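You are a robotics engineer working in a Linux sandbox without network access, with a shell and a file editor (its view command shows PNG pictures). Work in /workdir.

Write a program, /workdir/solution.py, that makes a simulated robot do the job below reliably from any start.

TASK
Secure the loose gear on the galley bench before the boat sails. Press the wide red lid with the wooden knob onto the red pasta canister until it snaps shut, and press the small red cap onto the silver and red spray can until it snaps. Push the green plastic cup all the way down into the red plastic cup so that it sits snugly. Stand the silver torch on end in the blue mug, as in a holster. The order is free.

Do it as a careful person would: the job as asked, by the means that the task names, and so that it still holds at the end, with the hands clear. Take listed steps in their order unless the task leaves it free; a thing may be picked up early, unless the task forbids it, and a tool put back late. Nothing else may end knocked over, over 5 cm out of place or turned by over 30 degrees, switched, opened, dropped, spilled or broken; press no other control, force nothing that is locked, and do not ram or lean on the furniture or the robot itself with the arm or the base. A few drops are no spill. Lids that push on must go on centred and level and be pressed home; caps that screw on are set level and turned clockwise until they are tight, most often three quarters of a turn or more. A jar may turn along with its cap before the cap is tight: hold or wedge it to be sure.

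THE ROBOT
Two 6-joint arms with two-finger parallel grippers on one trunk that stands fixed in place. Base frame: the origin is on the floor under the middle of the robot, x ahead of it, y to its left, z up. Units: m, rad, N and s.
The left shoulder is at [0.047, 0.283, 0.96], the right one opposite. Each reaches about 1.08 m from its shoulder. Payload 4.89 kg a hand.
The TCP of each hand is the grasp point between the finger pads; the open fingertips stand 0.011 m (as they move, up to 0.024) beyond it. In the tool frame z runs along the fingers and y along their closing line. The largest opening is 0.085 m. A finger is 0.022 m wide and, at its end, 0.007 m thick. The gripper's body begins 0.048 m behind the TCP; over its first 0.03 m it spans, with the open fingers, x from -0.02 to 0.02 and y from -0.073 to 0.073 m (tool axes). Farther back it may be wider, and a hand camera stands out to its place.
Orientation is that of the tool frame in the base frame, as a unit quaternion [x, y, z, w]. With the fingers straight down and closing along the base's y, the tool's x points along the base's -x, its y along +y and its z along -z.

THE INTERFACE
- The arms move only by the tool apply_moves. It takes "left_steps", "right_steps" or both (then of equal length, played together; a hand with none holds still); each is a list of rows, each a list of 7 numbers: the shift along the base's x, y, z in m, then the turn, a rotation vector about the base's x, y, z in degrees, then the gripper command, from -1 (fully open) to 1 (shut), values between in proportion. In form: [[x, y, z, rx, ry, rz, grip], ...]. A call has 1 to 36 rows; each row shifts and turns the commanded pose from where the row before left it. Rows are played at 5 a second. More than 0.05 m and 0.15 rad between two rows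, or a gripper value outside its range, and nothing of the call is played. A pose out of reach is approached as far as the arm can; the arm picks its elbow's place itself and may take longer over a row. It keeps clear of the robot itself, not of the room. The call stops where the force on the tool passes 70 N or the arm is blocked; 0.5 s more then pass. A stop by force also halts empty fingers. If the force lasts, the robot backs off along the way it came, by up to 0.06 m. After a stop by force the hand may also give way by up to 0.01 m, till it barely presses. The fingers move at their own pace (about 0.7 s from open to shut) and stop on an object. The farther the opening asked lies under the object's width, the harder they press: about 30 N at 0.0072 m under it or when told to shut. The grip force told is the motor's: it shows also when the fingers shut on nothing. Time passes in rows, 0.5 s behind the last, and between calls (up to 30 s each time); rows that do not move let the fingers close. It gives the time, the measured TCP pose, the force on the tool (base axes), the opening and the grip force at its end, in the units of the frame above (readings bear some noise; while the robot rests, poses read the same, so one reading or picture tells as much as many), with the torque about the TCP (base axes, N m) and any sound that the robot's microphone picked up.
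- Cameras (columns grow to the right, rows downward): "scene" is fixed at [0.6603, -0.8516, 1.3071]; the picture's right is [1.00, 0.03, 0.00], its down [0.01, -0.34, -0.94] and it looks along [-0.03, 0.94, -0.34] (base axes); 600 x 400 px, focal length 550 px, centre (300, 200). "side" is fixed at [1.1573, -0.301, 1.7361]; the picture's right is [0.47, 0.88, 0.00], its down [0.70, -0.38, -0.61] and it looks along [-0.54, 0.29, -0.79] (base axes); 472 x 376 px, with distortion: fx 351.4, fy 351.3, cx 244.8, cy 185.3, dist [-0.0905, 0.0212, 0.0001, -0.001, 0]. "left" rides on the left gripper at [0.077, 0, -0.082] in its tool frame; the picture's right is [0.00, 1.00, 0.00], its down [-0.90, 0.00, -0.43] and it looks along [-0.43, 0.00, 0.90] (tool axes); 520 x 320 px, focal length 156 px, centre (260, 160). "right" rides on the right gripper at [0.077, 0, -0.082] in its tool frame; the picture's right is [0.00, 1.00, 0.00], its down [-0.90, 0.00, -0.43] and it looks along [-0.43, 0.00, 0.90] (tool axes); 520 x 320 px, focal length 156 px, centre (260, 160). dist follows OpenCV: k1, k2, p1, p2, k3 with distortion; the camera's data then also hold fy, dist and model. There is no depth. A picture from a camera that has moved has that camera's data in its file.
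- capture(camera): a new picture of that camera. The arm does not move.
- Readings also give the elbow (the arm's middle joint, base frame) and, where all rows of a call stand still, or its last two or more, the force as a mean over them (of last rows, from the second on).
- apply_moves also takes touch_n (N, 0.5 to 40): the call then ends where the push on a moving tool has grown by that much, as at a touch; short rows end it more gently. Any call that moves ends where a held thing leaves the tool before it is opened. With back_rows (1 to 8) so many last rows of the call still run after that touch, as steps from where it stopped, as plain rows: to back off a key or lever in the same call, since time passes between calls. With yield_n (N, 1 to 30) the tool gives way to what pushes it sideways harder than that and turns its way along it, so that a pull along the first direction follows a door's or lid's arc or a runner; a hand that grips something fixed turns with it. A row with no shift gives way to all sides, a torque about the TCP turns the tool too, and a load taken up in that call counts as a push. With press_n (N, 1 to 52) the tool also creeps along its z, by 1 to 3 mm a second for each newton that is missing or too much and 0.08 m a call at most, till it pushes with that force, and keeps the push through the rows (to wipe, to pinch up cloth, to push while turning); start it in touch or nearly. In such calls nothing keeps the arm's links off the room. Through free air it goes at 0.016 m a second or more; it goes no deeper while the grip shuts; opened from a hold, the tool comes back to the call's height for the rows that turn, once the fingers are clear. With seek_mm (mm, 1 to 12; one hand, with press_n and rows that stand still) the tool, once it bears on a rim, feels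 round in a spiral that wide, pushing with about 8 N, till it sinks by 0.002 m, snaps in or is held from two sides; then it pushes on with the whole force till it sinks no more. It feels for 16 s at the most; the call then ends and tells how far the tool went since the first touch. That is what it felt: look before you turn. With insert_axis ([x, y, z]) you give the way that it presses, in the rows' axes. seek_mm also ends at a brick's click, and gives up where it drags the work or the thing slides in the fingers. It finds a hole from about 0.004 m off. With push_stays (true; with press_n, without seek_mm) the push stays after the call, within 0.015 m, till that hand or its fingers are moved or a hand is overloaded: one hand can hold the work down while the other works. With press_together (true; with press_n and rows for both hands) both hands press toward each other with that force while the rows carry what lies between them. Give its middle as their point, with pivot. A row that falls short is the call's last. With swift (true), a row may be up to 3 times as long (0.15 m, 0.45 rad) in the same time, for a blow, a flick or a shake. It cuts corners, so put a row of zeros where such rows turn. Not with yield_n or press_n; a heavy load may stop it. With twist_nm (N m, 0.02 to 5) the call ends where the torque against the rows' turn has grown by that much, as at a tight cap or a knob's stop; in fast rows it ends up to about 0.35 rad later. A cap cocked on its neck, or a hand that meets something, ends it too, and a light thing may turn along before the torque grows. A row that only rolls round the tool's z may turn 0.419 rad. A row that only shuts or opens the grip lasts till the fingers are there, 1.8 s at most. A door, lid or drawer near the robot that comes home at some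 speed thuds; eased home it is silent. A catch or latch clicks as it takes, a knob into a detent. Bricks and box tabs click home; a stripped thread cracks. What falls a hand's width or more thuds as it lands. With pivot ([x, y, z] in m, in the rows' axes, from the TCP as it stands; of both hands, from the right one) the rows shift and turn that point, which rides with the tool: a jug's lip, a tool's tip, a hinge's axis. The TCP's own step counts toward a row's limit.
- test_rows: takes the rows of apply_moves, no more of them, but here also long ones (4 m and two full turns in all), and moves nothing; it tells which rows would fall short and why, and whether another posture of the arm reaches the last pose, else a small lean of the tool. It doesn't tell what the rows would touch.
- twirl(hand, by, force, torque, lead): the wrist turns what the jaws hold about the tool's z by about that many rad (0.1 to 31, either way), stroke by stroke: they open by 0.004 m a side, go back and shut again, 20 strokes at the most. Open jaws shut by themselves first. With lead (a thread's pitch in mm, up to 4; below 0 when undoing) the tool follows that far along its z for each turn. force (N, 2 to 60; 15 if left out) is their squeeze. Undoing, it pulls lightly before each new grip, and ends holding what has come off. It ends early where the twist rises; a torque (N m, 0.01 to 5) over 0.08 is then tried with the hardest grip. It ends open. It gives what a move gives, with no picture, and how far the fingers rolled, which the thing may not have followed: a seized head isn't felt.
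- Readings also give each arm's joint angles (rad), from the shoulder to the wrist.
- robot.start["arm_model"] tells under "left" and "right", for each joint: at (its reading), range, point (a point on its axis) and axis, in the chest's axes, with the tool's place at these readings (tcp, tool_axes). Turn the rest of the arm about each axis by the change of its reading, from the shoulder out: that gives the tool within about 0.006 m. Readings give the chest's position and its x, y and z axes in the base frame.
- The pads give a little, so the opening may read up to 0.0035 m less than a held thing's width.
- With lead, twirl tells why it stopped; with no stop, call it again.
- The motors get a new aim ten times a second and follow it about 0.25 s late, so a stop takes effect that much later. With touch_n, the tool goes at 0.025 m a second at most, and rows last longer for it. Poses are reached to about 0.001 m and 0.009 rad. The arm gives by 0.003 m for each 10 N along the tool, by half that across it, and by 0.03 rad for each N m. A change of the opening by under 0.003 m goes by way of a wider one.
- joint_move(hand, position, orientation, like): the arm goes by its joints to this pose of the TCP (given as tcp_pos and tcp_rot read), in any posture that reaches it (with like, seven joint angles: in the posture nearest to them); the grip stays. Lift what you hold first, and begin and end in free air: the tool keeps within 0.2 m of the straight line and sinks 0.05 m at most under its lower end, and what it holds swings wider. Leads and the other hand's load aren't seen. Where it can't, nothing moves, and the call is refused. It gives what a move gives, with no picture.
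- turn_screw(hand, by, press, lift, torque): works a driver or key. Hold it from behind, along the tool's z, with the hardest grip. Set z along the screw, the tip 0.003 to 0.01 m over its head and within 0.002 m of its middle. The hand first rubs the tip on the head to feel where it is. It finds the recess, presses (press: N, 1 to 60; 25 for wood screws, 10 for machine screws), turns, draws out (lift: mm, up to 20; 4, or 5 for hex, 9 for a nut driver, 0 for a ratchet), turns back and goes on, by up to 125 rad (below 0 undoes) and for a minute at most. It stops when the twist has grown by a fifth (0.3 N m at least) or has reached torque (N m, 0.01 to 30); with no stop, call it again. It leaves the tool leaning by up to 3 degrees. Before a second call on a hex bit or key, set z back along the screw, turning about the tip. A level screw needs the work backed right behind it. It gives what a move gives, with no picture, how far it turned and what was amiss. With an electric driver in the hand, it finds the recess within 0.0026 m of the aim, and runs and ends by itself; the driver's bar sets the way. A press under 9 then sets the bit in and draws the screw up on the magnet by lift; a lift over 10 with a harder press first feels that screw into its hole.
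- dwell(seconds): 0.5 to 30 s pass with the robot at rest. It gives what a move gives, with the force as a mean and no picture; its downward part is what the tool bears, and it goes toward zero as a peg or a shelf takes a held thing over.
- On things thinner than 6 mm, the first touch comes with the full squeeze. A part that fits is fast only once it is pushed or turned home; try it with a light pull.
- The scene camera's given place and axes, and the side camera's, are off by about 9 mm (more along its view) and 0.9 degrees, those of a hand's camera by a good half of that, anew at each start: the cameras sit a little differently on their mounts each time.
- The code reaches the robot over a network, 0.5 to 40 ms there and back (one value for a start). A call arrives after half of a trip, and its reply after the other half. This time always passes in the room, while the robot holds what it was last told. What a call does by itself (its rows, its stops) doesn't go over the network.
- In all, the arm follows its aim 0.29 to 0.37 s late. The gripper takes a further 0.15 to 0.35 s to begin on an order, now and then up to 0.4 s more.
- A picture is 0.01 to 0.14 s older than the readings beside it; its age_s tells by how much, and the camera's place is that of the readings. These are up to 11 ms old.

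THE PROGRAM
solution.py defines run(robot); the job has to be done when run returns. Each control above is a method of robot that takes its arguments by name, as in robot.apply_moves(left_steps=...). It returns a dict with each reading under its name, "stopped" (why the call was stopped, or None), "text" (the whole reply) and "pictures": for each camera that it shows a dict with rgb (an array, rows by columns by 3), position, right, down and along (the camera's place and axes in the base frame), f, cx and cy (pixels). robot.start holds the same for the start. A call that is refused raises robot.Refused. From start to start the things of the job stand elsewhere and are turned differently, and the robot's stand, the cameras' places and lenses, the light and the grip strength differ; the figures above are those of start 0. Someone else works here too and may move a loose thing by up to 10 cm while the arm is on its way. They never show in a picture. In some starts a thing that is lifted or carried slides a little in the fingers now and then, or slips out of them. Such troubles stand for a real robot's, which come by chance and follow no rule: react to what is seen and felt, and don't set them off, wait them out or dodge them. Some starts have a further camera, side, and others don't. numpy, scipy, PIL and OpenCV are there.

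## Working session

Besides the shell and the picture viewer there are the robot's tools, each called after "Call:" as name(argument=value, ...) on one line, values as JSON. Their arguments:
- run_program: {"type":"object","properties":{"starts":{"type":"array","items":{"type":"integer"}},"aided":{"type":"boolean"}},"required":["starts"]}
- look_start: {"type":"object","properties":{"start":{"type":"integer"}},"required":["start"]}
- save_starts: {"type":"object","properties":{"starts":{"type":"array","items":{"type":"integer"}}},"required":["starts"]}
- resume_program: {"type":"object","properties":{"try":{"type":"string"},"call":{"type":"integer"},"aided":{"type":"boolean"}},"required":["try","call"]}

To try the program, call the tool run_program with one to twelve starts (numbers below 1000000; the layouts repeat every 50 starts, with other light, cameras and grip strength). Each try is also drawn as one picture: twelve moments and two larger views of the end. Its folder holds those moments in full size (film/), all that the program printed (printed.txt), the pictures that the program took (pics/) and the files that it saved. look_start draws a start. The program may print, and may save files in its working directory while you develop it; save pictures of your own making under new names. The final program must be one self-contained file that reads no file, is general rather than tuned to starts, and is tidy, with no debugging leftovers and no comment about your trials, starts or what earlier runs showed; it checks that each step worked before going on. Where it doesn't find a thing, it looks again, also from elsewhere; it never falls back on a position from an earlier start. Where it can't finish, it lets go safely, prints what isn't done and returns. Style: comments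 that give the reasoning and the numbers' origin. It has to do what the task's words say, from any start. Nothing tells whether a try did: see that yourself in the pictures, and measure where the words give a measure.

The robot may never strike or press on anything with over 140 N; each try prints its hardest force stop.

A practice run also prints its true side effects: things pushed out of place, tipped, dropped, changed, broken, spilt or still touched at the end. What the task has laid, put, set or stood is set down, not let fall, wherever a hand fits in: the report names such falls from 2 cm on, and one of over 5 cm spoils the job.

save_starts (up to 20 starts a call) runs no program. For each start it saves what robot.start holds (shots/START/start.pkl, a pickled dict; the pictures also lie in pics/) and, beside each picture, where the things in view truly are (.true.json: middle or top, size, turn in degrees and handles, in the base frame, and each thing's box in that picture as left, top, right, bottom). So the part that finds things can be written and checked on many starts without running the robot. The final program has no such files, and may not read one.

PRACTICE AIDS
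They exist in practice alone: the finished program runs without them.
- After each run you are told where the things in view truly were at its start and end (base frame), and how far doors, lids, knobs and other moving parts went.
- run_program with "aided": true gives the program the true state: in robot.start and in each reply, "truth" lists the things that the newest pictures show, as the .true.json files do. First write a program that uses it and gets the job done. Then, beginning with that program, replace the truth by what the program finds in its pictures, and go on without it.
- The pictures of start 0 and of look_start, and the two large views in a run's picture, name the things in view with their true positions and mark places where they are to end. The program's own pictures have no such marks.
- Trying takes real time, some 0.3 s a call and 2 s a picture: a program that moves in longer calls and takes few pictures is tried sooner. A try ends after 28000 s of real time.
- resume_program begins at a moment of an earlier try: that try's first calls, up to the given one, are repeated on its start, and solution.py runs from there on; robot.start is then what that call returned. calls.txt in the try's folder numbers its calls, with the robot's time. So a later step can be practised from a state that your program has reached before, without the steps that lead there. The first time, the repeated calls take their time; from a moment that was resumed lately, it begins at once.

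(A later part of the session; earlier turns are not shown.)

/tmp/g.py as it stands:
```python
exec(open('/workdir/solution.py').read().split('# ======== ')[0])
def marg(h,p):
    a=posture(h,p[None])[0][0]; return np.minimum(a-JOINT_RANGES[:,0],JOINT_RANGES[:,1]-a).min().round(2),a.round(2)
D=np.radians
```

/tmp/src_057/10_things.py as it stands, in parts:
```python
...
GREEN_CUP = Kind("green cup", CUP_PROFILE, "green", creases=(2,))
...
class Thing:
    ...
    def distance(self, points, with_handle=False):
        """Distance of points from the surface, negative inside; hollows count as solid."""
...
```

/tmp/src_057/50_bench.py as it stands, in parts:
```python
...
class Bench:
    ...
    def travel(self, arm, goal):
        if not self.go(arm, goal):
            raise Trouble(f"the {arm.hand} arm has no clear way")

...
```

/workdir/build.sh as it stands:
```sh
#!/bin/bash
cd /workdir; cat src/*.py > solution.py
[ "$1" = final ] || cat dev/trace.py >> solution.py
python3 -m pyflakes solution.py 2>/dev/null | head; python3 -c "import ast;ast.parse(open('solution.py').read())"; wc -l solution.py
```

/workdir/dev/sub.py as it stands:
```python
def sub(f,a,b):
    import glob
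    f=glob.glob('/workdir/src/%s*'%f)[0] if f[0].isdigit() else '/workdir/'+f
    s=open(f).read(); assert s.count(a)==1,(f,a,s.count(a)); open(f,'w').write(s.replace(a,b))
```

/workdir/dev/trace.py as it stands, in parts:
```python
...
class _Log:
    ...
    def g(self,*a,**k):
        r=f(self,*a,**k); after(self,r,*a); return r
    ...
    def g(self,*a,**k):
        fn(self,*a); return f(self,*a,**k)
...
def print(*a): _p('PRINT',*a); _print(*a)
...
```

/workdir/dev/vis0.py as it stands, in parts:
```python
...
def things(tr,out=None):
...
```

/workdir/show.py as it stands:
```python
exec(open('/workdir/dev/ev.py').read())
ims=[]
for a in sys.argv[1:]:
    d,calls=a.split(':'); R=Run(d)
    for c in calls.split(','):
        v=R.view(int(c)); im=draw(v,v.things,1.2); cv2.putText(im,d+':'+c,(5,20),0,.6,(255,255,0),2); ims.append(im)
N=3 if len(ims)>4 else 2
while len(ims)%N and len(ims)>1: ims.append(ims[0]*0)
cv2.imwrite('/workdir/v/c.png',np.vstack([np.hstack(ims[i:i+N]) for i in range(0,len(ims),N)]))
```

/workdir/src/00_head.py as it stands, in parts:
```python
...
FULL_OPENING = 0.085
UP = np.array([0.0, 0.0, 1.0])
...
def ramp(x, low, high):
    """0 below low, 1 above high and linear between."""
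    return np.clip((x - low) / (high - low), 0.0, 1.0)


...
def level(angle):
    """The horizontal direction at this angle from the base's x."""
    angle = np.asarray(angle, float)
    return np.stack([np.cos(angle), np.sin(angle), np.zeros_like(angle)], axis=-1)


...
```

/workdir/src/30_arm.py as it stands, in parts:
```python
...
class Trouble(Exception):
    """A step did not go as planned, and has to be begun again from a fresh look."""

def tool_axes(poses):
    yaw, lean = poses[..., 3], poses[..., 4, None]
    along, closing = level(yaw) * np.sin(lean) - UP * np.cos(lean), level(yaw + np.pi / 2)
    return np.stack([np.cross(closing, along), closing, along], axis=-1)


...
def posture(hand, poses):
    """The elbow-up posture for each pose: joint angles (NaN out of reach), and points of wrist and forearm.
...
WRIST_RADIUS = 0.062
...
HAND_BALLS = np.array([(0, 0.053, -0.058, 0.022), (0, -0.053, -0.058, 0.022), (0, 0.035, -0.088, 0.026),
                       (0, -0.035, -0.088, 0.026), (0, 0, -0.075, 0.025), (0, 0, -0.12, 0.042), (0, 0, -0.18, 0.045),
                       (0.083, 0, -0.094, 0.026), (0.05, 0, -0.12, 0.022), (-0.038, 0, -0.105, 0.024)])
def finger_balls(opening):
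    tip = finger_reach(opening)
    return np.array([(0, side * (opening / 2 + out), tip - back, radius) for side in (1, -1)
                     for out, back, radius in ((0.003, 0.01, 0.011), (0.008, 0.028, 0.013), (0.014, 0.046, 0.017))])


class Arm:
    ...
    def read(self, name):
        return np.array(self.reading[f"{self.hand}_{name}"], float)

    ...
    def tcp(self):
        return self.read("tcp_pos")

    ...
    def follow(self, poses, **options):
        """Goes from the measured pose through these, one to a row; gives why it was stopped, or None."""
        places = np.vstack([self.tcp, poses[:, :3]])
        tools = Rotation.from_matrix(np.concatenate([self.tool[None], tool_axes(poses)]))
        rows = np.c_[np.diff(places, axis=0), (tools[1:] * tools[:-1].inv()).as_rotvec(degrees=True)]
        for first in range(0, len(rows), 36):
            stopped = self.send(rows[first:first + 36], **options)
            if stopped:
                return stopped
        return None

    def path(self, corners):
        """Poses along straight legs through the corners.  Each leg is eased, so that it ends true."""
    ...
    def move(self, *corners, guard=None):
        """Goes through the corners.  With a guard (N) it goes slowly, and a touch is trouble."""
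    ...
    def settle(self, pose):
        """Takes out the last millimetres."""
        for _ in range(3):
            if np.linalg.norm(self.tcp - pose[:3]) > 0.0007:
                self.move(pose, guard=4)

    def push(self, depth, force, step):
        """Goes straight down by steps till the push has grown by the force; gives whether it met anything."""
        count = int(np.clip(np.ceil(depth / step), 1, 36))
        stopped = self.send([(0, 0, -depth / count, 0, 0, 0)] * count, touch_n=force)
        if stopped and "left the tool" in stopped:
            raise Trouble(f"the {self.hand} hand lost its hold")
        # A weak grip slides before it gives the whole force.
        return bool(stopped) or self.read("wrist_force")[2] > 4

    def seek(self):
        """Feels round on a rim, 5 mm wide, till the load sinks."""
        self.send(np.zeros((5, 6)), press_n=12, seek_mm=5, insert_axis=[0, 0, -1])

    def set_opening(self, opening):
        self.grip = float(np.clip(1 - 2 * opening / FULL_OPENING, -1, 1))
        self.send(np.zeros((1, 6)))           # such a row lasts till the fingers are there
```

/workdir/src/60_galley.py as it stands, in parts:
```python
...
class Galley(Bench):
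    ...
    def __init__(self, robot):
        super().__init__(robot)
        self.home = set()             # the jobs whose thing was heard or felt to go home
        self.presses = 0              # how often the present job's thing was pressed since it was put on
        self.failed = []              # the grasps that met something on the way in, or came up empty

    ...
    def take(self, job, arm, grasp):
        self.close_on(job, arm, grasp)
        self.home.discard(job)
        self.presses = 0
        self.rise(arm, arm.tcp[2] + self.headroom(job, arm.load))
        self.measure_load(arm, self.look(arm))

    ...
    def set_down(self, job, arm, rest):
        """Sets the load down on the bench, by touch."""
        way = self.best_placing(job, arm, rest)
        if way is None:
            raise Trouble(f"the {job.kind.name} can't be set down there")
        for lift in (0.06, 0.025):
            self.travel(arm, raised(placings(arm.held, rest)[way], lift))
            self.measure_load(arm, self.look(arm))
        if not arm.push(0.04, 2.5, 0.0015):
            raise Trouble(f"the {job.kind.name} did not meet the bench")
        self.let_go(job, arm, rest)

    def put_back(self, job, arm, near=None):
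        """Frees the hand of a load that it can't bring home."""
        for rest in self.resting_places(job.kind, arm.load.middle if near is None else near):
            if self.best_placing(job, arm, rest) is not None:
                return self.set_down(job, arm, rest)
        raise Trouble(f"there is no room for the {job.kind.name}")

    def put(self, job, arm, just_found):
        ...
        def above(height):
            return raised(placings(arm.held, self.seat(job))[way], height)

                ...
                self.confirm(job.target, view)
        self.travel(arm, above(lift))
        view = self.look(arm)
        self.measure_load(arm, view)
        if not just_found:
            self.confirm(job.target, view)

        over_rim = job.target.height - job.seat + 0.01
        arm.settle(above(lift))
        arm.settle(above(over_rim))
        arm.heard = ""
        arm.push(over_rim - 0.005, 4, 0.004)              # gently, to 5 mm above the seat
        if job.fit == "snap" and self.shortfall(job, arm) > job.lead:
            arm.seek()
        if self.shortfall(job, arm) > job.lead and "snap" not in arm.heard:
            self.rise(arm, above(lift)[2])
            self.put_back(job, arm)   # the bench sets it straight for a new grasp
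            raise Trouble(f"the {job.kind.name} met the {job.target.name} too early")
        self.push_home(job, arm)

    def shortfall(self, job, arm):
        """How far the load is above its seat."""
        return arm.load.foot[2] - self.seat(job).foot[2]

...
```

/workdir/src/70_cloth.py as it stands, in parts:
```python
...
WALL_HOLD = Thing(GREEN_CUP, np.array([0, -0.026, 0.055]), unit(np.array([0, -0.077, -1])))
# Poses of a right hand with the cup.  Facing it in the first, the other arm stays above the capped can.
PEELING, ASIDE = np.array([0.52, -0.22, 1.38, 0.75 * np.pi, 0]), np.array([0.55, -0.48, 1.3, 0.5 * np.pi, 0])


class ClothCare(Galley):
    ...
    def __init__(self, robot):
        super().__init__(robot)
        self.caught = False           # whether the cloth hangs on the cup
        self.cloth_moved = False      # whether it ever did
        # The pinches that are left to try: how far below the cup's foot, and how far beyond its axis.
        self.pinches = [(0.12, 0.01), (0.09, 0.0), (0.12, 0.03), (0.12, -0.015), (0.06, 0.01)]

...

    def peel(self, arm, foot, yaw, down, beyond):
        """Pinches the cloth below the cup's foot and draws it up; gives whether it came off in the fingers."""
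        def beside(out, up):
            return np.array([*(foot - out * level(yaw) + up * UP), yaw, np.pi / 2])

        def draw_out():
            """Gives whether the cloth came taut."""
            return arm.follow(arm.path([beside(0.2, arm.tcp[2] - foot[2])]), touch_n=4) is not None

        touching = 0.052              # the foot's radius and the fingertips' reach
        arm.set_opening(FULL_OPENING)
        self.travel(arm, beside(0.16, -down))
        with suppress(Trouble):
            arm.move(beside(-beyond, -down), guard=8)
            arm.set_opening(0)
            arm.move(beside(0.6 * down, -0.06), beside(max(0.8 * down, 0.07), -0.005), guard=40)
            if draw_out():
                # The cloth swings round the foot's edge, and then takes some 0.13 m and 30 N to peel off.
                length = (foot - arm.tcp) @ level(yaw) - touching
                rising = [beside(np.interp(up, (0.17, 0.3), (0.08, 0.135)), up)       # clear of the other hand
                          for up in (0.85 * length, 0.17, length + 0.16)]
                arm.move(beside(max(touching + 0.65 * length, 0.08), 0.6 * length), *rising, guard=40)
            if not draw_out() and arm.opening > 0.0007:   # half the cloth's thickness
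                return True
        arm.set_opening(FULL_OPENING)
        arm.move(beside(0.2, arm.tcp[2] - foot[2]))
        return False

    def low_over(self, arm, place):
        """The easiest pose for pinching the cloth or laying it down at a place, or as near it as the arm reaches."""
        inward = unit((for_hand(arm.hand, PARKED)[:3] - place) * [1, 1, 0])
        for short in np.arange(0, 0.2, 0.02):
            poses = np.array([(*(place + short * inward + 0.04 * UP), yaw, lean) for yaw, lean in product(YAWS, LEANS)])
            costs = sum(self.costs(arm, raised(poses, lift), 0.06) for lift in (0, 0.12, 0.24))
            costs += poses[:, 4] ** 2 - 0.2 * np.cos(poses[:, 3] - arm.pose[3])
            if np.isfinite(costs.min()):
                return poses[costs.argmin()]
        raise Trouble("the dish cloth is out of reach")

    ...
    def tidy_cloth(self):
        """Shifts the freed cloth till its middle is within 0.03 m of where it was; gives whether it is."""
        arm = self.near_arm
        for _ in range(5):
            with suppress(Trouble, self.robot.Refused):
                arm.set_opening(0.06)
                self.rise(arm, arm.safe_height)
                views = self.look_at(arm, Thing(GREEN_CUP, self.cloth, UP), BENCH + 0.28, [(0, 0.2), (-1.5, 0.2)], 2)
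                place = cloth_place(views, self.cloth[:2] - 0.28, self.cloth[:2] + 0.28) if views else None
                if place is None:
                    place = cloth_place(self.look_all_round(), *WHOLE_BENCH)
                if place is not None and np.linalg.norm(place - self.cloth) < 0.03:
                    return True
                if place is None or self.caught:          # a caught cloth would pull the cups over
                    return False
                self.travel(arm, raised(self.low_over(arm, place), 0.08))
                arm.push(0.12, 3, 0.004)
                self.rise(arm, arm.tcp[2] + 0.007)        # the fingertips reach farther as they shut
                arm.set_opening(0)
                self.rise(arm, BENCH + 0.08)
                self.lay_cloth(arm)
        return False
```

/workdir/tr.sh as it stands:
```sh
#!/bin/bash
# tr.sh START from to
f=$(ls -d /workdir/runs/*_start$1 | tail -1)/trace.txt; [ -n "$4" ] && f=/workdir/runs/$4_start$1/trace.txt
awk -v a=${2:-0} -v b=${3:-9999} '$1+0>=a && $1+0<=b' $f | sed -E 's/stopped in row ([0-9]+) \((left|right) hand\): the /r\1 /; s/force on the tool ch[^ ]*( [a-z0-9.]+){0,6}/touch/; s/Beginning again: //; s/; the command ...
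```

```bash
cd /workdir; python3 show.py 070_start244:55,57,247 070_start224:264,274 070_start207:156; ./tr.sh 244 61 100 | grep -E "load|move"
```

```text
 61 133.3 move right 4 z 1.0582 F [0.4, -0.6, 1.0] w 0.0203 r4 touch
 66 140.5 load lid at [789 -406 1048] err [-0.6 -2.4 2.4] tilt 0.9/12 held [0.4 -6 50.1] seen [-0 -0 0] 0.53 [0.53 0.47] w 0.0203
 68 143.7 load lid at [789 -220 1041] err [-0.5 -2.7 2.3] tilt 0.7/12 held [0.4 -6 50.1] seen [0.2 -0 1.7] 0.48 [0.48 0.51] w 0.0203
 69 145.4 move right 4 z 1.0585 F [0.1, 0.8, 0.5] w 0.0203 r4 touch
 74 152.6 load lid at [788 -406 1052] err [-0.7 -1.1 2.7] tilt 0.8/17 held [0.4 -6 50.1] seen [-0.4 -2.5 0.9] 0.49 [0.49 0.48] w 0.0195
 76 155.7 load lid at [790 -219 1041] err [-0.4 -0.9 3.2] tilt 0.7/17 held [0.4 -6 50.1] seen [-0.2 -2.5 0.9] 0.46 [0.46 0.46] w 0.0195
 78 158.8 move right 4 z 1.0619 F [-0.2, -0.6, 0.2] w 0.0195 r4 touch
 83 165.9 load lid at [790 -406 1052] err [-0.4 -1.4 2.6] tilt 0.8/17 held [0.4 -6 50.1] seen [-0.3 -2.8 0.6] 0.49 [0.49 0.41] w 0.0195
 85 169.1 load lid at [789 -219 1042] err [-1.1 -0.6 2.6] tilt 0.2/17 held [0.4 -6 50.1] seen [-0.4 -2.4 0.1] 0.44 [0.44 0.46] w 0.0195
 87 172.3 move right 4 z 1.0594 F [-0.1, -0.1, 1.4] w 0.0195 r4 touch
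 92 179.4 load lid at [789 -405 1051] err [-0.6 -1.2 3.5] tilt 0.4/17 held [0.4 -6 50.1] seen [-0.1 -2.8 0.5] 0.49 [0.49 0.42] w 0.0195
 94 182.6 load lid at [788 -220 1042] err [-0.9 -0.7 2.7] tilt 0.9/17 held [0.4 -6 50.1] seen [-0.2 -2.4 0.5] 0.44 [0.44 0.44] w 0.0195
 96 185.7 move right 4 z 1.0617 F [-0.9, -0.7, -0.1] w 0.0195 r4 touch
```

View /workdir/v/c.png

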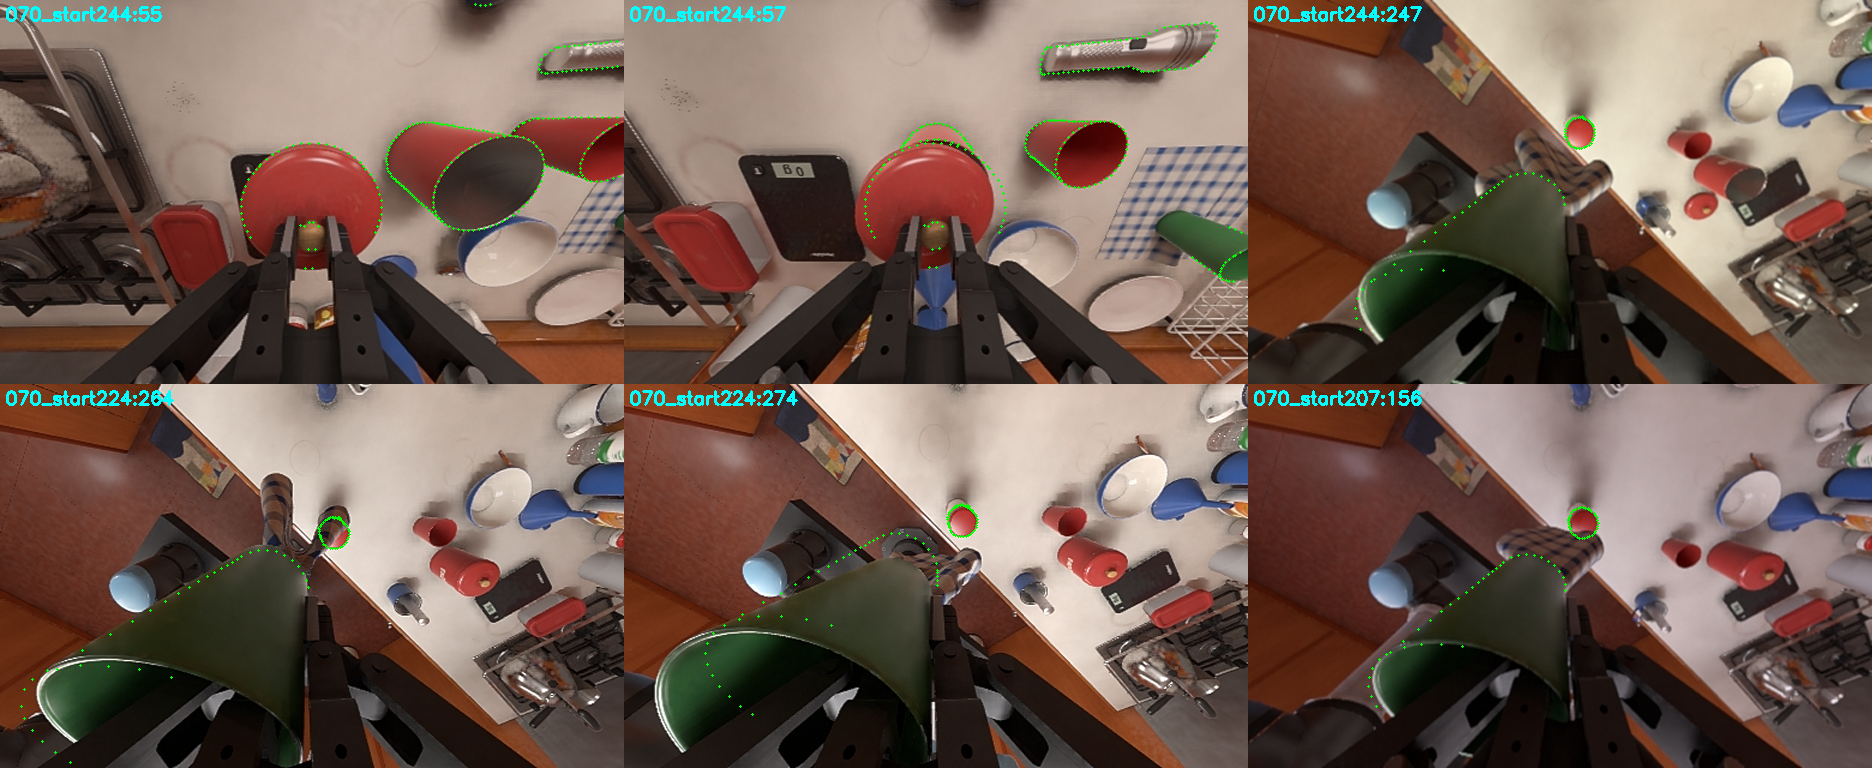

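```bash
cd /workdir; cat >> /tmp/g.py <<'E'
def balls(h,p,o):
    w=posture(h,p[None])[1][0]; b=np.vstack([HAND_BALLS,finger_balls(o)])
    return np.vstack([w,p[:3]+b[:,:3]@tool_axes(p).T]),np.append([WRIST_RADIUS]*len(w),b[:,3])
def gap(lp,lo,rp,ro):
    c,r=balls('left',lp,lo); c2,r2=balls('right',rp,ro)
    return (np.linalg.norm(c[:,None]-c2,axis=-1)-r[:,None]-r2).min()
E
python3 - <<'E'
exec(open('/tmp/g.py').read())
for hx,hy,hz,py in [(.52,.22,1.38,45),(.58,.25,1.36,75),(.6,.25,1.34,75),(.6,.3,1.35,80),(.6,.3,1.35,90),(.62,.25,1.33,80),(.58,.3,1.37,90),(.58,.3,1.37,100),(.56,.3,1.38,100)]:
    H=np.array([hx,hy,hz,D(py-180),0]); foot=H[:3]+tool_axes(H)@WALL_HOLD.foot; yaw=D(py)
    print((hx,hy,hz,py),'holder',marg('left',H))
    o_=[]
    for o,u,l in [(.16,-.12,90),(.16,-.12,70),(-.03,-.12,70),(-.01,-.06,70),(.2,0,90),(.08,.17,90),(.11,.24,90),(.135,.31,90),(.2,.31,90)]:
        p=np.array([*(foot-o*level(yaw)+u*UP),yaw,D(l)]); c,r=balls('right',p,.085 if u<0 else 0)
        o_.append('m%.2f z%.2f g%.3f x%.2f'%(marg('right',p)[0],(c[:,2]-r).min(),gap(H,.005,p,.085 if u<0 else 0),p[0]))
    print('   ',' | '.join(o_))
E
```

```text
(0.52, 0.22, 1.38, 45) holder (np.float64(0.47), array([ 0.14,  0.18,  0.72,  0.9 ,  1.57, -2.22]))
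    m0.61 z1.04 g0.205 x0.39 | m0.67 z1.13 g0.205 x0.39 | m1.20 z1.13 g0.072 x0.52 | m1.20 z1.19 g0.049 x0.51 | m0.68 z1.16 g0.169 x0.36 | m1.11 z1.33 g0.003 x0.45 | m0.99 z1.36 g0.011 x0.42 | m0.81 z1.40 g0.007 x0.41 | m0.97 z1.40 g0.063 x0.36
(0.58, 0.25, 1.36, 75) holder (np.float64(0.41), array([ 0.07,  0.27,  0.66,  0.93,  1.57, -1.76]))
    m0.27 z1.02 g0.205 x0.51 | m0.37 z1.11 g0.205 x0.51 | m0.59 z1.11 g0.072 x0.56 | m0.57 z1.17 g0.049 x0.56 | m0.19 z1.14 g0.169 x0.50 | m0.39 z1.31 g0.003 x0.53 | m0.35 z1.34 g0.041 x0.53 | m0.31 z1.38 g0.051 x0.52 | m0.19 z1.39 g0.108 x0.50
(0.6, 0.25, 1.34, 75) holder (np.float64(0.45), array([ 0.07,  0.29,  0.7 ,  0.99,  1.57, -1.77]))
    m0.25 z1.00 g0.205 x0.53 | m0.36 z1.09 g0.205 x0.53 | m0.57 z1.09 g0.072 x0.58 | m0.55 z1.15 g0.049 x0.58 | m0.18 z1.12 g0.169 x0.52 | m0.38 z1.29 g0.003 x0.55 | m0.33 z1.33 g0.041 x0.55 | m0.29 z1.37 g0.051 x0.54 | m0.18 z1.37 g0.108 x0.52
(0.6, 0.3, 1.35, 80) holder (np.float64(0.45), array([-0.03,  0.27,  0.7 ,  0.97,  1.57, -1.77]))
    m0.22 z1.01 g0.205 x0.55 | m0.32 z1.10 g0.205 x0.55 | m0.53 z1.10 g0.072 x0.58 | m0.51 z1.16 g0.049 x0.58 | m0.15 z1.13 g0.169 x0.54 | m0.33 z1.29 g0.003 x0.56 | m0.29 z1.32 g0.041 x0.56 | m0.25 z1.36 g0.050 x0.55 | m0.15 z1.37 g0.107 x0.54
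(0.6, 0.3, 1.35, 90) holder (np.float64(0.45), array([-0.03,  0.27,  0.7 ,  0.97,  1.57, -1.6 ]))
    m-0.02 z1.01 g0.205 x0.57 | m0.14 z1.10 g0.205 x0.57 | m0.34 z1.10 g0.072 x0.57 | m0.32 z1.16 g0.049 x0.57 | m-0.09 z1.13 g0.169 x0.57 | m0.10 z1.27 g0.003 x0.57 | m0.06 z1.31 g0.041 x0.57 | m-0.05 z1.33 g0.051 x0.57 | m-0.09 z1.35 g0.115 x0.57
(0.62, 0.25, 1.33, 80) holder (np.float64(0.42), array([ 0.06,  0.33,  0.67,  1.  ,  1.57, -1.68]))
    m0.11 z0.99 g0.205 x0.57 | m0.24 z1.08 g0.205 x0.57 | m0.46 z1.08 g0.072 x0.60 | m0.44 z1.14 g0.049 x0.60 | m0.04 z1.11 g0.169 x0.56 | m0.24 z1.28 g0.003 x0.58 | m0.20 z1.32 g0.041 x0.58 | m0.16 z1.35 g0.051 x0.57 | m0.04 z1.36 g0.115 x0.56
(0.58, 0.3, 1.37, 90) holder (np.float64(0.4), array([-0.03,  0.26,  0.65,  0.91,  1.57, -1.6 ]))
    m-0.01 z1.03 g0.205 x0.55 | m0.15 z1.12 g0.205 x0.55 | m0.36 z1.12 g0.072 x0.55 | m0.34 z1.18 g0.049 x0.55 | m-0.08 z1.15 g0.169 x0.55 | m0.12 z1.29 g0.003 x0.55 | m0.07 z1.32 g0.041 x0.55 | m-0.08 z1.34 g0.051 x0.55 | m-0.08 z1.36 g0.115 x0.55
(0.58, 0.3, 1.37, 100) holder (np.float64(0.4), array([-0.03,  0.26,  0.65,  0.91,  1.57, -1.42]))
    m-0.22 z1.03 g0.205 x0.58 | m0.03 z1.12 g0.205 x0.58 | m0.19 z1.12 g0.072 x0.55 | m0.17 z1.18 g0.049 x0.55 | m-0.28 z1.15 g0.169 x0.59 | m-0.10 z1.27 g0.003 x0.57 | mnan z-0.06 g0.041 x0.57 | mnan z-0.06 g0.051 x0.58 | mnan z-0.06 g0.115 x0.59
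(0.56, 0.3, 1.38, 100) holder (np.float64(0.42), array([-0.03,  0.22,  0.67,  0.89,  1.57, -1.42]))
    m-0.21 z1.04 g0.205 x0.56 | m0.03 z1.13 g0.205 x0.56 | m0.20 z1.13 g0.072 x0.53 | m0.18 z1.19 g0.049 x0.53 | m-0.27 z1.16 g0.169 x0.57 | m-0.08 z1.28 g0.003 x0.55 | m-0.13 z1.30 g0.041 x0.55 | mnan z-0.06 g0.051 x0.56 | mnan z-0.06 g0.115 x0.57
```

```bash
cd /workdir; python3 - <<'E'
exec(open('/workdir/dev/sub.py').read())
sub('30','''def tool_axes(poses):''','''class Touch(Trouble):
    """A guarded move met something."""


def tool_axes(poses):''')
sub('30','''            if stopped:
                raise Trouble(f"the {self.hand} arm was stopped: {stopped}")''','''            if stopped and "left the tool" in stopped:
                raise Trouble(f"the {self.hand} hand lost its hold")
            if stopped:
                raise (Touch if guard else Trouble)(f"the {self.hand} arm was stopped: {stopped}")''')
sub('60','''        arm.settle(above(lift))
        arm.settle(above(over_rim))
        arm.heard = ""
        arm.push(over_rim - 0.005, 4, 0.004)              # gently, to 5 mm above the seat
        if job.fit == "snap" and self.shortfall(job, arm) > job.lead:
            arm.seek()
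''','''        arm.heard = ""
        with suppress(Touch):         # as when the lid has tipped sideways on its round knob
            arm.settle(above(lift))
            arm.settle(above(over_rim))
            arm.push(over_rim - 0.005, 4, 0.004)          # gently, to 5 mm above the seat
            if job.fit == "snap" and self.shortfall(job, arm) > job.lead:
                arm.seek()
''')
sub('60','''        if way is None:
            self.put_back(job, arm)
            raise Trouble(f"the {job.target.name} is out of this grasp's reach")
''','''        self.puts += 1
        if way is None or self.puts > 3:
            self.put_back(job, arm)
            raise Trouble(f"this grasp doesn't bring the {job.kind.name} to the {job.target.name}")
''')
sub('60','''        self.failed = []  ''','''        self.puts = 0                 # how often it was brought toward its seat in the present grasp
        self.failed = []  ''')
sub('60','''        self.home.discard(job)
        self.presses = 0
''','''        self.home.discard(job)
        self.presses = self.puts = 0
''')
sub('70','''# Poses of a right hand with the cup.  Facing it in the first, the other arm stays above the capped can.
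PEELING, ASIDE = np.array([0.52, -0.22, 1.38, 0.75 * np.pi, 0]), np.array([0.55, -0.48, 1.3, 0.5 * np.pi, 0])
''','''# Poses of a right hand with the cup.  At the first, the cloth and both hands are over the bench and
# above the capped can; at the second, it is out of the other arm's way.
PEELING, ASIDE = np.array([0.6, -0.28, 1.35, np.radians(105), 0]), np.array([0.56, -0.52, 1.3, np.pi / 2, 0])
''')
s=open('/workdir/src/70_cloth.py').read()
a=s.index('    def peel('); b=s.index('    def low_over')
s=s[:a]+'''    def peel(self, arm, foot, yaw, down, beyond):
        """Pinches the cloth below the cup's foot and draws it up; gives whether it came off in the fingers."""
        def beside(out, up):
            """The hand faces the cup.  Below it, it points down a little, which keeps the wrist up."""
            return np.array([*(foot - out * level(yaw) + up * UP), yaw, np.radians(70 + 20 * ramp(up, -0.06, 0))])

        def draw_out():
            """Gives whether the cloth came taut."""
            return arm.follow(arm.path([beside(0.2, arm.tcp[2] - foot[2])]), touch_n=4) is not None

        def pinched():
            return arm.opening > 0.0008                   # one layer of cloth reads 0.0013 m

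        touching = 0.052              # the foot's radius and the fingertips' reach
        arm.set_opening(FULL_OPENING)
        self.travel(arm, beside(0.16, -down))
        with suppress(Trouble):
            arm.move(beside(-beyond, -down), guard=8)
            arm.set_opening(0)
            if pinched():
                arm.move(beside(0.6 * down, -0.06), beside(max(0.8 * down, 0.07), -0.005), guard=40)
                draw_out()
                # The cloth swings round the foot's edge, and then takes some 0.13 m and 30 N to peel off.
                length = (foot - arm.tcp) @ level(yaw) - touching
                rising = [beside(np.interp(up, (0.17, 0.3), (0.085, 0.13)), up)       # clear of the other hand
                          for up in (0.85 * length, 0.17, length + 0.16)]
                arm.move(beside(max(touching + 0.65 * length, 0.085), 0.6 * length), *rising, guard=40)
                # The hand then ends farther from the foot than the cloth is long.
                if not draw_out() and pinched():
                    return True
        arm.set_opening(FULL_OPENING)
        arm.move(beside(0.2, arm.tcp[2] - foot[2]))
        return False

'''+s[b:]
open('/workdir/src/70_cloth.py','w').write(s)
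sub('70','''        """Shifts the freed cloth till its middle is within 0.03 m of where it was; gives whether it is."""''','''        """Shifts the cloth till its middle looks within 0.02 m of where it was, or at last 0.035; gives whether so."""''')
sub('70','''        for _ in range(5):
            with''','''        for near_enough in (0.02, 0.02, 0.025, 0.025, 0.035, 0.035):
            with''')
sub('70','''                if place is not None and np.linalg.norm(place - self.cloth) < 0.03:
                    return True
                if place is None or self.caught:          # a caught cloth would pull the cups over
                    return False
''','''                if place is not None and np.linalg.norm(place - self.cloth) < near_enough:
                    return True
                # Still caught on the cup, it would pull that over.
                cup = self.things.get(GREEN_CUP)
                if place is None or self.caught and (cup is None or cup.distance(place) < 0.15):
                    return False
''')
sub('70','''self.pinches = [(0.12, 0.01), (0.09, 0.0), (0.12, 0.03), (0.12, -0.015), (0.06, 0.01)]''','''self.pinches = [(0.12, 0.01), (0.09, 0.0), (0.12, 0.03), (0.09, 0.015), (0.12, -0.015), (0.06, 0.01)]''')
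E
./build.sh; awk 'length>120' src/*.py
```

```text
1757 solution.py
```

Call:
run_program(starts=[244,207,200,212,222,237,242,249], aided=true)

```text
start 244: the program ran to its end; ended at 639 s after 276 calls; force stops 0; side effects: none; picture: runs/071_start244/film.png
truly, at the start (base frame, m): canister middle [0.789, -0.22, 0.927], turned 144.0 degrees; penetrating oil can middle [0.563, 0.201, 0.941], turned 150.0 degrees; plastic cup middle [0.916, 0.229, 0.911], turned -151.0 degrees; spare beaker top [0.761, -0.053, 0.864], turned -178.0 degrees; torch middle [0.653, 0.003, 0.882], turned 92.0 degrees; mug blue top [0.563, -0.186, 0.864], turned 92.0 degrees; enamel mug middle [0.562, -0.171, 0.9], turned 92.0 degrees
truly, at the end (base frame, m): canister middle [0.789, -0.22, 0.927], turned 144.0 degrees; penetrating oil can middle [0.563, 0.201, 0.941], turned 150.0 degrees; plastic cup middle [0.761, -0.053, 0.955], turned 39.0 degrees; spare beaker top [0.761, -0.053, 0.864], turned -178.0 degrees; torch middle [0.558, -0.185, 0.946], turned 4.0 degrees; mug blue top [0.563, -0.186, 0.864], turned 92.0 degrees; dish cloth middle [0.88, 0.234, 0.877]; lid middle [0.563, 0.201, 1.013], turned -112.0 degrees; plastic cup middle [0.761, -0.053, 0.91], turned -178.0 degrees; cereal bowl middle [0.95, -0.06, 0.894], turned -90.0 degrees; lid middle [0.789, -0.22, 1.003], turned -80.0 degrees; teaspoon middle [1.045, -0.05, 0.867], turned -85.0 degrees; side plate middle [1.137, 0.24, 0.87], turned -90.0 degrees; dish brush middle [0.785, 0.52, 0.88], turned -88.0 degrees
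truly, parts that move: top drawer unit drawer slides from 0 (shut) to 475 (open) mm: 0 at the start, 0 to 0 on the way, 0 at the end; spray bottle trigger turns from 0 (shut) to 20 (open) degrees: -0 at the start, -0 to -0 on the way, -0 at the end; kitchen scale tare button slides from 0 (shut) to 2 (open) mm: -0 at the start, -0 to -0 on the way, -0 at the end; pan locker door turns from 0 (shut) to 108 (open) degrees: 0 at the start, 0 to 0 on the way, 0 at the end
Beginning again: the torch is not where it was.
Beginning again: the dish cloth has caught on the green cup.

start 207: the program ran to its end; ended at 531 s after 232 calls; force stops 0; side effects: none; picture: runs/071_start207/film.png
truly, at the start (base frame, m): canister middle [0.812, -0.264, 0.927], turned 96.0 degrees; penetrating oil can middle [0.552, 0.179, 0.941], turned -129.0 degrees; plastic cup middle [0.907, 0.169, 0.911], turned -100.0 degrees; spare beaker top [0.701, -0.112, 0.864], turned 137.0 degrees; torch middle [0.496, 0.014, 0.882], turned -104.0 degrees; mug blue top [0.526, -0.232, 0.864], turned 176.0 degrees; enamel mug middle [0.511, -0.231, 0.9], turned 176.0 degrees; lid middle [0.59, -0.41, 0.882], turned -90.0 degrees; plastic cup middle [0.701, -0.112, 0.91], turned 137.0 degrees; lid middle [0.61, 0.33, 0.883], turned -90.0 degrees
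truly, at the end (base frame, m): canister middle [0.812, -0.264, 0.927], turned 96.0 degrees; penetrating oil can middle [0.552, 0.179, 0.941], turned -129.0 degrees; plastic cup middle [0.701, -0.112, 0.954], turned 39.0 degrees; spare beaker top [0.7, -0.112, 0.864], turned 138.0 degrees; torch middle [0.524, -0.233, 0.946], turned 109.0 degrees; mug blue top [0.526, -0.232, 0.864], turned 176.0 degrees; lid middle [0.552, 0.179, 1.013], turned -111.0 degrees; dish cloth middle [0.833, 0.19, 0.875]; dish brush middle [0.735, 0.47, 0.88], turned -88.0 degrees; dish rack middle [0.985, 0.465, 0.923], turned 0.0 degrees; top drawer unit drawer middle [0.689, 0.405, 0.743], slid to 0.0 (shut 0.0, open 0.475); plastic cup middle [0.7, -0.112, 0.91], turned 138.0 degrees
truly, parts that move: top drawer unit drawer slides from 0 (shut) to 475 (open) mm: 0 at the start, 0 to 0 on the way, 0 at the end; spray bottle trigger turns from 0 (shut) to 20 (open) degrees: -0 at the start, -0 to -0 on the way, -0 at the end; kitchen scale tare button slides from 0 (shut) to 2 (open) mm: -0 at the start, -0 to -0 on the way, -0 at the end; pan locker door turns from 0 (shut) to 108 (open) degrees: 0 at the start, 0 to 0 on the way, 0 at the end
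Beginning again: the dish cloth has caught on the green cup.

start 200: the program ran to its end; ended at 882 s after 363 calls; force stops 0; side effects: dish cloth on the floor; dish cloth was pushed out of place; picture: runs/071_start200/film.png
truly, at the start (base frame, m): canister middle [0.853, -0.199, 0.927], turned -9.0 degrees; penetrating oil can middle [0.6, 0.385, 0.941], turned -158.0 degrees; plastic cup middle [0.903, 0.277, 0.911], turned 22.0 degrees; spare beaker top [0.833, 0.044, 0.864], turned 85.0 degrees; torch middle [0.666, 0.154, 0.882], turned -22.0 degrees; mug blue top [0.601, -0.149, 0.864], turned 108.0 degrees; enamel mug middle [0.596, -0.135, 0.9], turned 108.0 degrees; lid middle [0.69, -0.36, 0.882], turned -90.0 degrees; lid middle [0.71, 0.38, 0.883], turned -90.0 degrees
truly, at the end (base frame, m): canister middle [0.851, -0.198, 0.927], turned -7.0 degrees; penetrating oil can middle [0.601, 0.386, 0.941], turned -158.0 degrees; plastic cup middle [0.833, 0.044, 0.954], turned -145.0 degrees; spare beaker top [0.833, 0.044, 0.864], turned 85.0 degrees; torch middle [0.603, -0.152, 0.946], turned 144.0 degrees; enamel mug middle [0.596, -0.135, 0.9], turned 108.0 degrees; lid middle [0.851, -0.198, 1.003], turned 174.0 degrees; lid middle [0.601, 0.386, 1.013], turned -91.0 degrees; plastic cup middle [0.833, 0.044, 0.91], turned 85.0 degrees
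truly, parts that move: top drawer unit drawer slides from 0 (shut) to 475 (open) mm: 0 at the start, 0 to 0 on the way, 0 at the end; spray bottle trigger turns from 0 (shut) to 20 (open) degrees: -0 at the start, -0 to -0 on the way, -0 at the end; kitchen scale tare button slides from 0 (shut) to 2 (open) mm: -0 at the start, -0 to -0 on the way, -0 at the end
Beginning again: the torch is not where it was.
Beginning again: the dish cloth has caught on the green cup.
Beginning again: the dish cloth is out of reach.
Not done: put the dish cloth, which came up with the green cup, back in its place.

start 212: the program ran to its end; ended at 771 s after 316 calls; force stops 0; side effects: dish cloth on the floor; dish cloth was pushed out of place; picture: runs/071_start212/film.png
truly, at the start (base frame, m): canister middle [0.953, -0.273, 0.927], turned -114.0 degrees; penetrating oil can middle [0.763, 0.211, 0.941], turned -7.0 degrees; plastic cup middle [0.904, 0.285, 0.911], turned 71.0 degrees; spare beaker top [0.803, -0.181, 0.864], turned -177.0 degrees; torch middle [0.63, 0.166, 0.882], turned 103.0 degrees; mug blue top [0.657, -0.112, 0.864], turned 16.0 degrees
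truly, at the end (base frame, m): canister middle [0.953, -0.273, 0.927], turned -114.0 degrees; penetrating oil can middle [0.763, 0.211, 0.941], turned -7.0 degrees; plastic cup middle [0.802, -0.182, 0.954], turned -160.0 degrees; spare beaker top [0.802, -0.182, 0.864], turned -178.0 degrees; torch middle [0.653, -0.106, 0.946], turned -61.0 degrees; mug blue top [0.657, -0.112, 0.864], turned 16.0 degrees; enamel mug middle [0.671, -0.108, 0.9], turned 16.0 degrees; plastic cup middle [0.802, -0.182, 0.91], turned -178.0 degrees; lid middle [0.953, -0.273, 1.003], turned -80.0 degrees
truly, parts that move: top drawer unit drawer slides from 0 (shut) to 475 (open) mm: 0 at the start, 0 to 0 on the way, 0 at the end; spray bottle trigger turns from 0 (shut) to 20 (open) degrees: -0 at the start, -0 to -0 on the way, -0 at the end; kitchen scale tare button slides from 0 (shut) to 2 (open) mm: -0 at the start, -0 to -0 on the way, -0 at the end; pan locker door turns from 0 (shut) to 108 (open) degrees: 0 at the start, 0 to 0 on the way, 0 at the end
Beginning again: the dish cloth has caught on the green cup.
Not done: put the dish cloth, which came up with the green cup, back in its place.

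start 222: the program ran to its end; ended at 760 s after 305 calls; force stops 0; side effects: dish cloth on the floor; dish cloth was pushed out of place; picture: runs/071_start222/film.png
truly, at the start (base frame, m): canister middle [0.778, -0.293, 0.927], turned 26.0 degrees; penetrating oil can middle [0.505, 0.248, 0.941], turned 33.0 degrees; plastic cup middle [0.84, 0.209, 0.911], turned -51.0 degrees; spare beaker top [0.73, -0.13, 0.864], turned 49.0 degrees; torch middle [0.536, -0.026, 0.882], turned 40.0 degrees; mug blue top [0.498, -0.24, 0.864], turned -106.0 degrees; lid middle [0.61, 0.33, 0.883], turned -90.0 degrees; enamel mug middle [0.494, -0.255, 0.9], turned -106.0 degrees; dish cloth middle [0.84, 0.181, 0.862]; plastic cup middle [0.73, -0.13, 0.91], turned 49.0 degrees; dish brush middle [0.735, 0.47, 0.88], turned -88.0 degrees
truly, at the end (base frame, m): canister middle [0.778, -0.293, 0.927], turned 26.0 degrees; penetrating oil can middle [0.506, 0.248, 0.941], turned 33.0 degrees; plastic cup middle [0.729, -0.129, 0.954], turned -163.0 degrees; spare beaker top [0.729, -0.129, 0.864], turned 49.0 degrees; torch middle [0.497, -0.236, 0.946], turned -61.0 degrees; mug blue top [0.498, -0.24, 0.864], turned -106.0 degrees; lid middle [0.778, -0.293, 1.003], turned -80.0 degrees; plastic cup middle [0.729, -0.129, 0.91], turned 49.0 degrees; enamel mug middle [0.494, -0.255, 0.9], turned -106.0 degrees; cereal bowl middle [0.9, -0.11, 0.894], turned -90.0 degrees; lid middle [0.506, 0.248, 1.013], turned -99.0 degrees; teaspoon middle [0.995, -0.1, 0.867], turned -85.0 degrees; funnel middle [1.015, -0.28, 0.922], turned -90.0 degrees; kitchen scale middle [0.84, -0.495, 0.869], turned -90.0 degrees; kitchen scale tare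 button middle [0.754, -0.55, 0.879], slid to -0.0 (shut 0.0, open 0.002)
truly, parts that move: top drawer unit drawer slides from 0 (shut) to 475 (open) mm: 0 at the start, 0 to 0 on the way, 0 at the end; spray bottle trigger turns from 0 (shut) to 20 (open) degrees: -0 at the start, -0 to -0 on the way, -0 at the end; kitchen scale tare button slides from 0 (shut) to 2 (open) mm: -0 at the start, -0 to -0 on the way, -0 at the end
Beginning again: the dish cloth has caught on the green cup.
Beginning again: the left arm fell short.
Not done: put the dish cloth, which came up with the green cup, back in its place.

start 237: the program ran to its end; ended at 1138 s after 457 calls; force stops 0; side effects: none; picture: runs/071_start237/film.png
truly, at the start (base frame, m): canister middle [0.734, -0.27, 0.927], turned 46.0 degrees; penetrating oil can middle [0.701, 0.018, 0.941], turned -75.0 degrees; plastic cup middle [0.788, 0.23, 0.911], turned 99.0 degrees; spare beaker top [0.741, -0.136, 0.864], turned -176.0 degrees; torch middle [0.528, 0.126, 0.882], turned -8.0 degrees; mug blue top [0.561, -0.218, 0.864], turned -127.0 degrees; enamel mug middle [0.552, -0.23, 0.9], turned -127.0 degrees; lid middle [0.59, -0.41, 0.882], turned -90.0 degrees; lid middle [0.61, 0.33, 0.883], turned -90.0 degrees; plastic cup middle [0.741, -0.136, 0.91], turned -176.0 degrees
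truly, at the end (base frame, m): canister middle [0.734, -0.27, 0.927], turned 46.0 degrees; penetrating oil can middle [0.702, 0.018, 0.941], turned -75.0 degrees; plastic cup middle [0.765, 0.234, 0.916], turned 110.0 degrees; spare beaker top [0.741, -0.136, 0.864], turned -176.0 degrees; torch middle [0.563, -0.221, 0.946], turned 145.0 degrees; mug blue top [0.561, -0.218, 0.864], turned -127.0 degrees; lid middle [0.702, 0.018, 1.013], turned -120.0 degrees; dish cloth middle [0.83, 0.204, 0.867]; dish brush middle [0.735, 0.47, 0.88], turned -88.0 degrees; dish rack middle [0.985, 0.465, 0.923], turned 0.0 degrees; top drawer unit drawer middle [0.689, 0.405, 0.743], slid to 0.0 (shut 0.0, open 0.475); plastic cup middle [0.741, -0.136, 0.91], turned -176.0 degrees
truly, parts that move: spray bottle trigger turns from 0 (shut) to 20 (open) degrees: -0 at the start, -0 to -0 on the way, -0 at the end; kitchen scale tare button slides from 0 (shut) to 2 (open) mm: -0 at the start, -0 to -0 on the way, -0 at the end; pan locker door turns from 0 (shut) to 108 (open) degrees: 0 at the start, 0 to 0 on the way, 0 at the end; top drawer unit drawer slides from 0 (shut) to 475 (open) mm: 0 at the start, 0 to 0 on the way, 0 at the end
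Beginning again: the torch is not where it was.
Beginning again: the torch needs another grasp.
Beginning again: the torch is not where it was.
Beginning again: the dish cloth has caught on the green cup.
Beginning again: the green cup is not where it was.
Beginning again: the green cup is not where it was.
Beginning again: the left arm was stopped: stopped in row 5 (left hand): the force on the tool changed by as much as was asked; the commanded pose now lies on the row's line, as far along as the tool got.
Beginning again: the left arm was stopped: stopped in row 3 (left hand): the force on the tool changed by as much as was asked; the commanded pose now lies on the row's line, as far along as the tool got.
Beginning again: the green cup is not where it was.
Beginning again: the green cup is not where it was.
Beginning again: the green cup is not where it was.
Beginning again: the green cup is not where it was.
Beginning again: the green cup is not where it was.
Not done: push the green cup into the red cup.

start 242: the program ran to its end; ended at 612 s after 258 calls; force stops 0; side effects: dish cloth was pushed out of place; picture: runs/071_start242/film.png
truly, at the start (base frame, m): canister middle [0.879, -0.226, 0.927], turned 71.0 degrees; penetrating oil can middle [0.703, 0.252, 0.941], turned 178.0 degrees; plastic cup middle [0.841, 0.255, 0.911], turned -56.0 degrees; spare beaker top [0.798, 0.044, 0.864], turned 86.0 degrees; torch middle [0.568, 0.125, 0.882], turned -161.0 degrees; mug blue top [0.685, -0.183, 0.864], turned -23.0 degrees; lid middle [0.66, 0.38, 0.883], turned -90.0 degrees; enamel mug middle [0.699, -0.189, 0.9], turned -23.0 degrees
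truly, at the end (base frame, m): canister middle [0.879, -0.226, 0.927], turned 71.0 degrees; penetrating oil can middle [0.703, 0.252, 0.941], turned 178.0 degrees; plastic cup middle [0.799, 0.045, 0.954], turned -169.0 degrees; spare beaker top [0.799, 0.045, 0.864], turned 86.0 degrees; torch middle [0.679, -0.183, 0.946], turned 9.0 degrees; mug blue top [0.685, -0.183, 0.864], turned -23.0 degrees; lid middle [0.703, 0.252, 1.013], turned -100.0 degrees; plastic cup middle [0.799, 0.045, 0.91], turned 86.0 degrees; dish cloth middle [0.891, 0.257, 0.874]; cereal bowl middle [0.95, -0.06, 0.894], turned -90.0 degrees; lid middle [0.879, -0.226, 1.003], turned -80.0 degrees; teaspoon middle [1.045, -0.05, 0.867], turned -85.0 degrees; enamel mug middle [0.699, -0.189, 0.9], turned -23.0 degrees; side plate middle [1.137, 0.24, 0.87], turned -90.0 degrees; dish brush middle [0.785, 0.52, 0.88], turned -88.0 degrees
truly, parts that move: top drawer unit drawer slides from 0 (shut) to 475 (open) mm: 0 at the start, 0 to 0 on the way, 0 at the end; spray bottle trigger turns from 0 (shut) to 20 (open) degrees: -0 at the start, -0 to -0 on the way, -0 at the end; kitchen scale tare button slides from 0 (shut) to 2 (open) mm: -0 at the start, -0 to -0 on the way, -0 at the end
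Beginning again: the dish cloth has caught on the green cup.

start 249: the program ran to its end; ended at 1022 s after 444 calls; force stops 0; side effects: none; picture: runs/071_start249/film.png
truly, at the start (base frame, m): canister middle [0.854, -0.254, 0.927], turned 88.0 degrees; penetrating oil can middle [0.526, 0.241, 0.941], turned -174.0 degrees; plastic cup middle [0.872, 0.239, 0.911], turned 88.0 degrees; spare beaker top [0.802, -0.135, 0.864], turned -163.0 degrees; torch middle [0.597, 0.117, 0.882], turned 164.0 degrees; mug blue top [0.559, -0.16, 0.864], turned 65.0 degrees; enamel mug middle [0.565, -0.147, 0.9], turned 65.0 degrees; lid middle [0.66, 0.38, 0.883], turned -90.0 degrees; plastic cup middle [0.802, -0.135, 0.91], turned -163.0 degrees; lid middle [0.64, -0.36, 0.882], turned -90.0 degrees
truly, at the end (base frame, m): canister middle [0.854, -0.254, 0.927], turned 88.0 degrees; penetrating oil can middle [0.526, 0.241, 0.941], turned -174.0 degrees; plastic cup middle [0.809, 0.209, 0.893], turned 81.0 degrees; spare beaker top [0.802, -0.135, 0.864], turned -163.0 degrees; torch middle [0.555, -0.159, 0.946], turned -24.0 degrees; mug blue top [0.559, -0.16, 0.864], turned 65.0 degrees; dish cloth middle [0.833, 0.229, 0.887]; side plate middle [1.137, 0.24, 0.87], turned -90.0 degrees; dish brush middle [0.785, 0.52, 0.88], turned -88.0 degrees; lid middle [0.526, 0.241, 1.013], turned -99.0 degrees; cereal bowl middle [0.95, -0.06, 0.894], turned -90.0 degrees; dish rack middle [1.035, 0.515, 0.923], turned 0.0 degrees; teaspoon middle [1.045, -0.05, 0.867], turned -85.0 degrees; plastic cup middle [0.802, -0.135, 0.91], turned -163.0 degrees
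truly, parts that move: top drawer unit drawer slides from 0 (shut) to 475 (open) mm: 0 at the start, 0 to 0 on the way, 0 at the end; spray bottle trigger turns from 0 (shut) to 20 (open) degrees: -0 at the start, -0 to -0 on the way, -0 at the end; kitchen scale tare button slides from 0 (shut) to 2 (open) mm: -0 at the start, -0 to -0 on the way, -0 at the end; pan locker door turns from 0 (shut) to 108 (open) degrees: 0 at the start, 0 to 0 on the way, 0 at the end
Beginning again: the dish cloth has caught on the green cup.
Beginning again: the right arm has no clear way.
Beginning again: the red cup is not where it was.
Beginning again: the green cup met the red cup too early.
Beginning again: the green cup is not where it was.
Beginning again: the green cup is not to be seen.
Beginning again: the green cup is not to be seen.
Beginning again: the green cup is not to be seen.
Beginning again: the green cup is not to be seen.
Beginning again: the green cup is not to be seen.
Not done: push the green cup into the red cup.
Not done: put the dish cloth, which came up with the green cup, back in its place.
```

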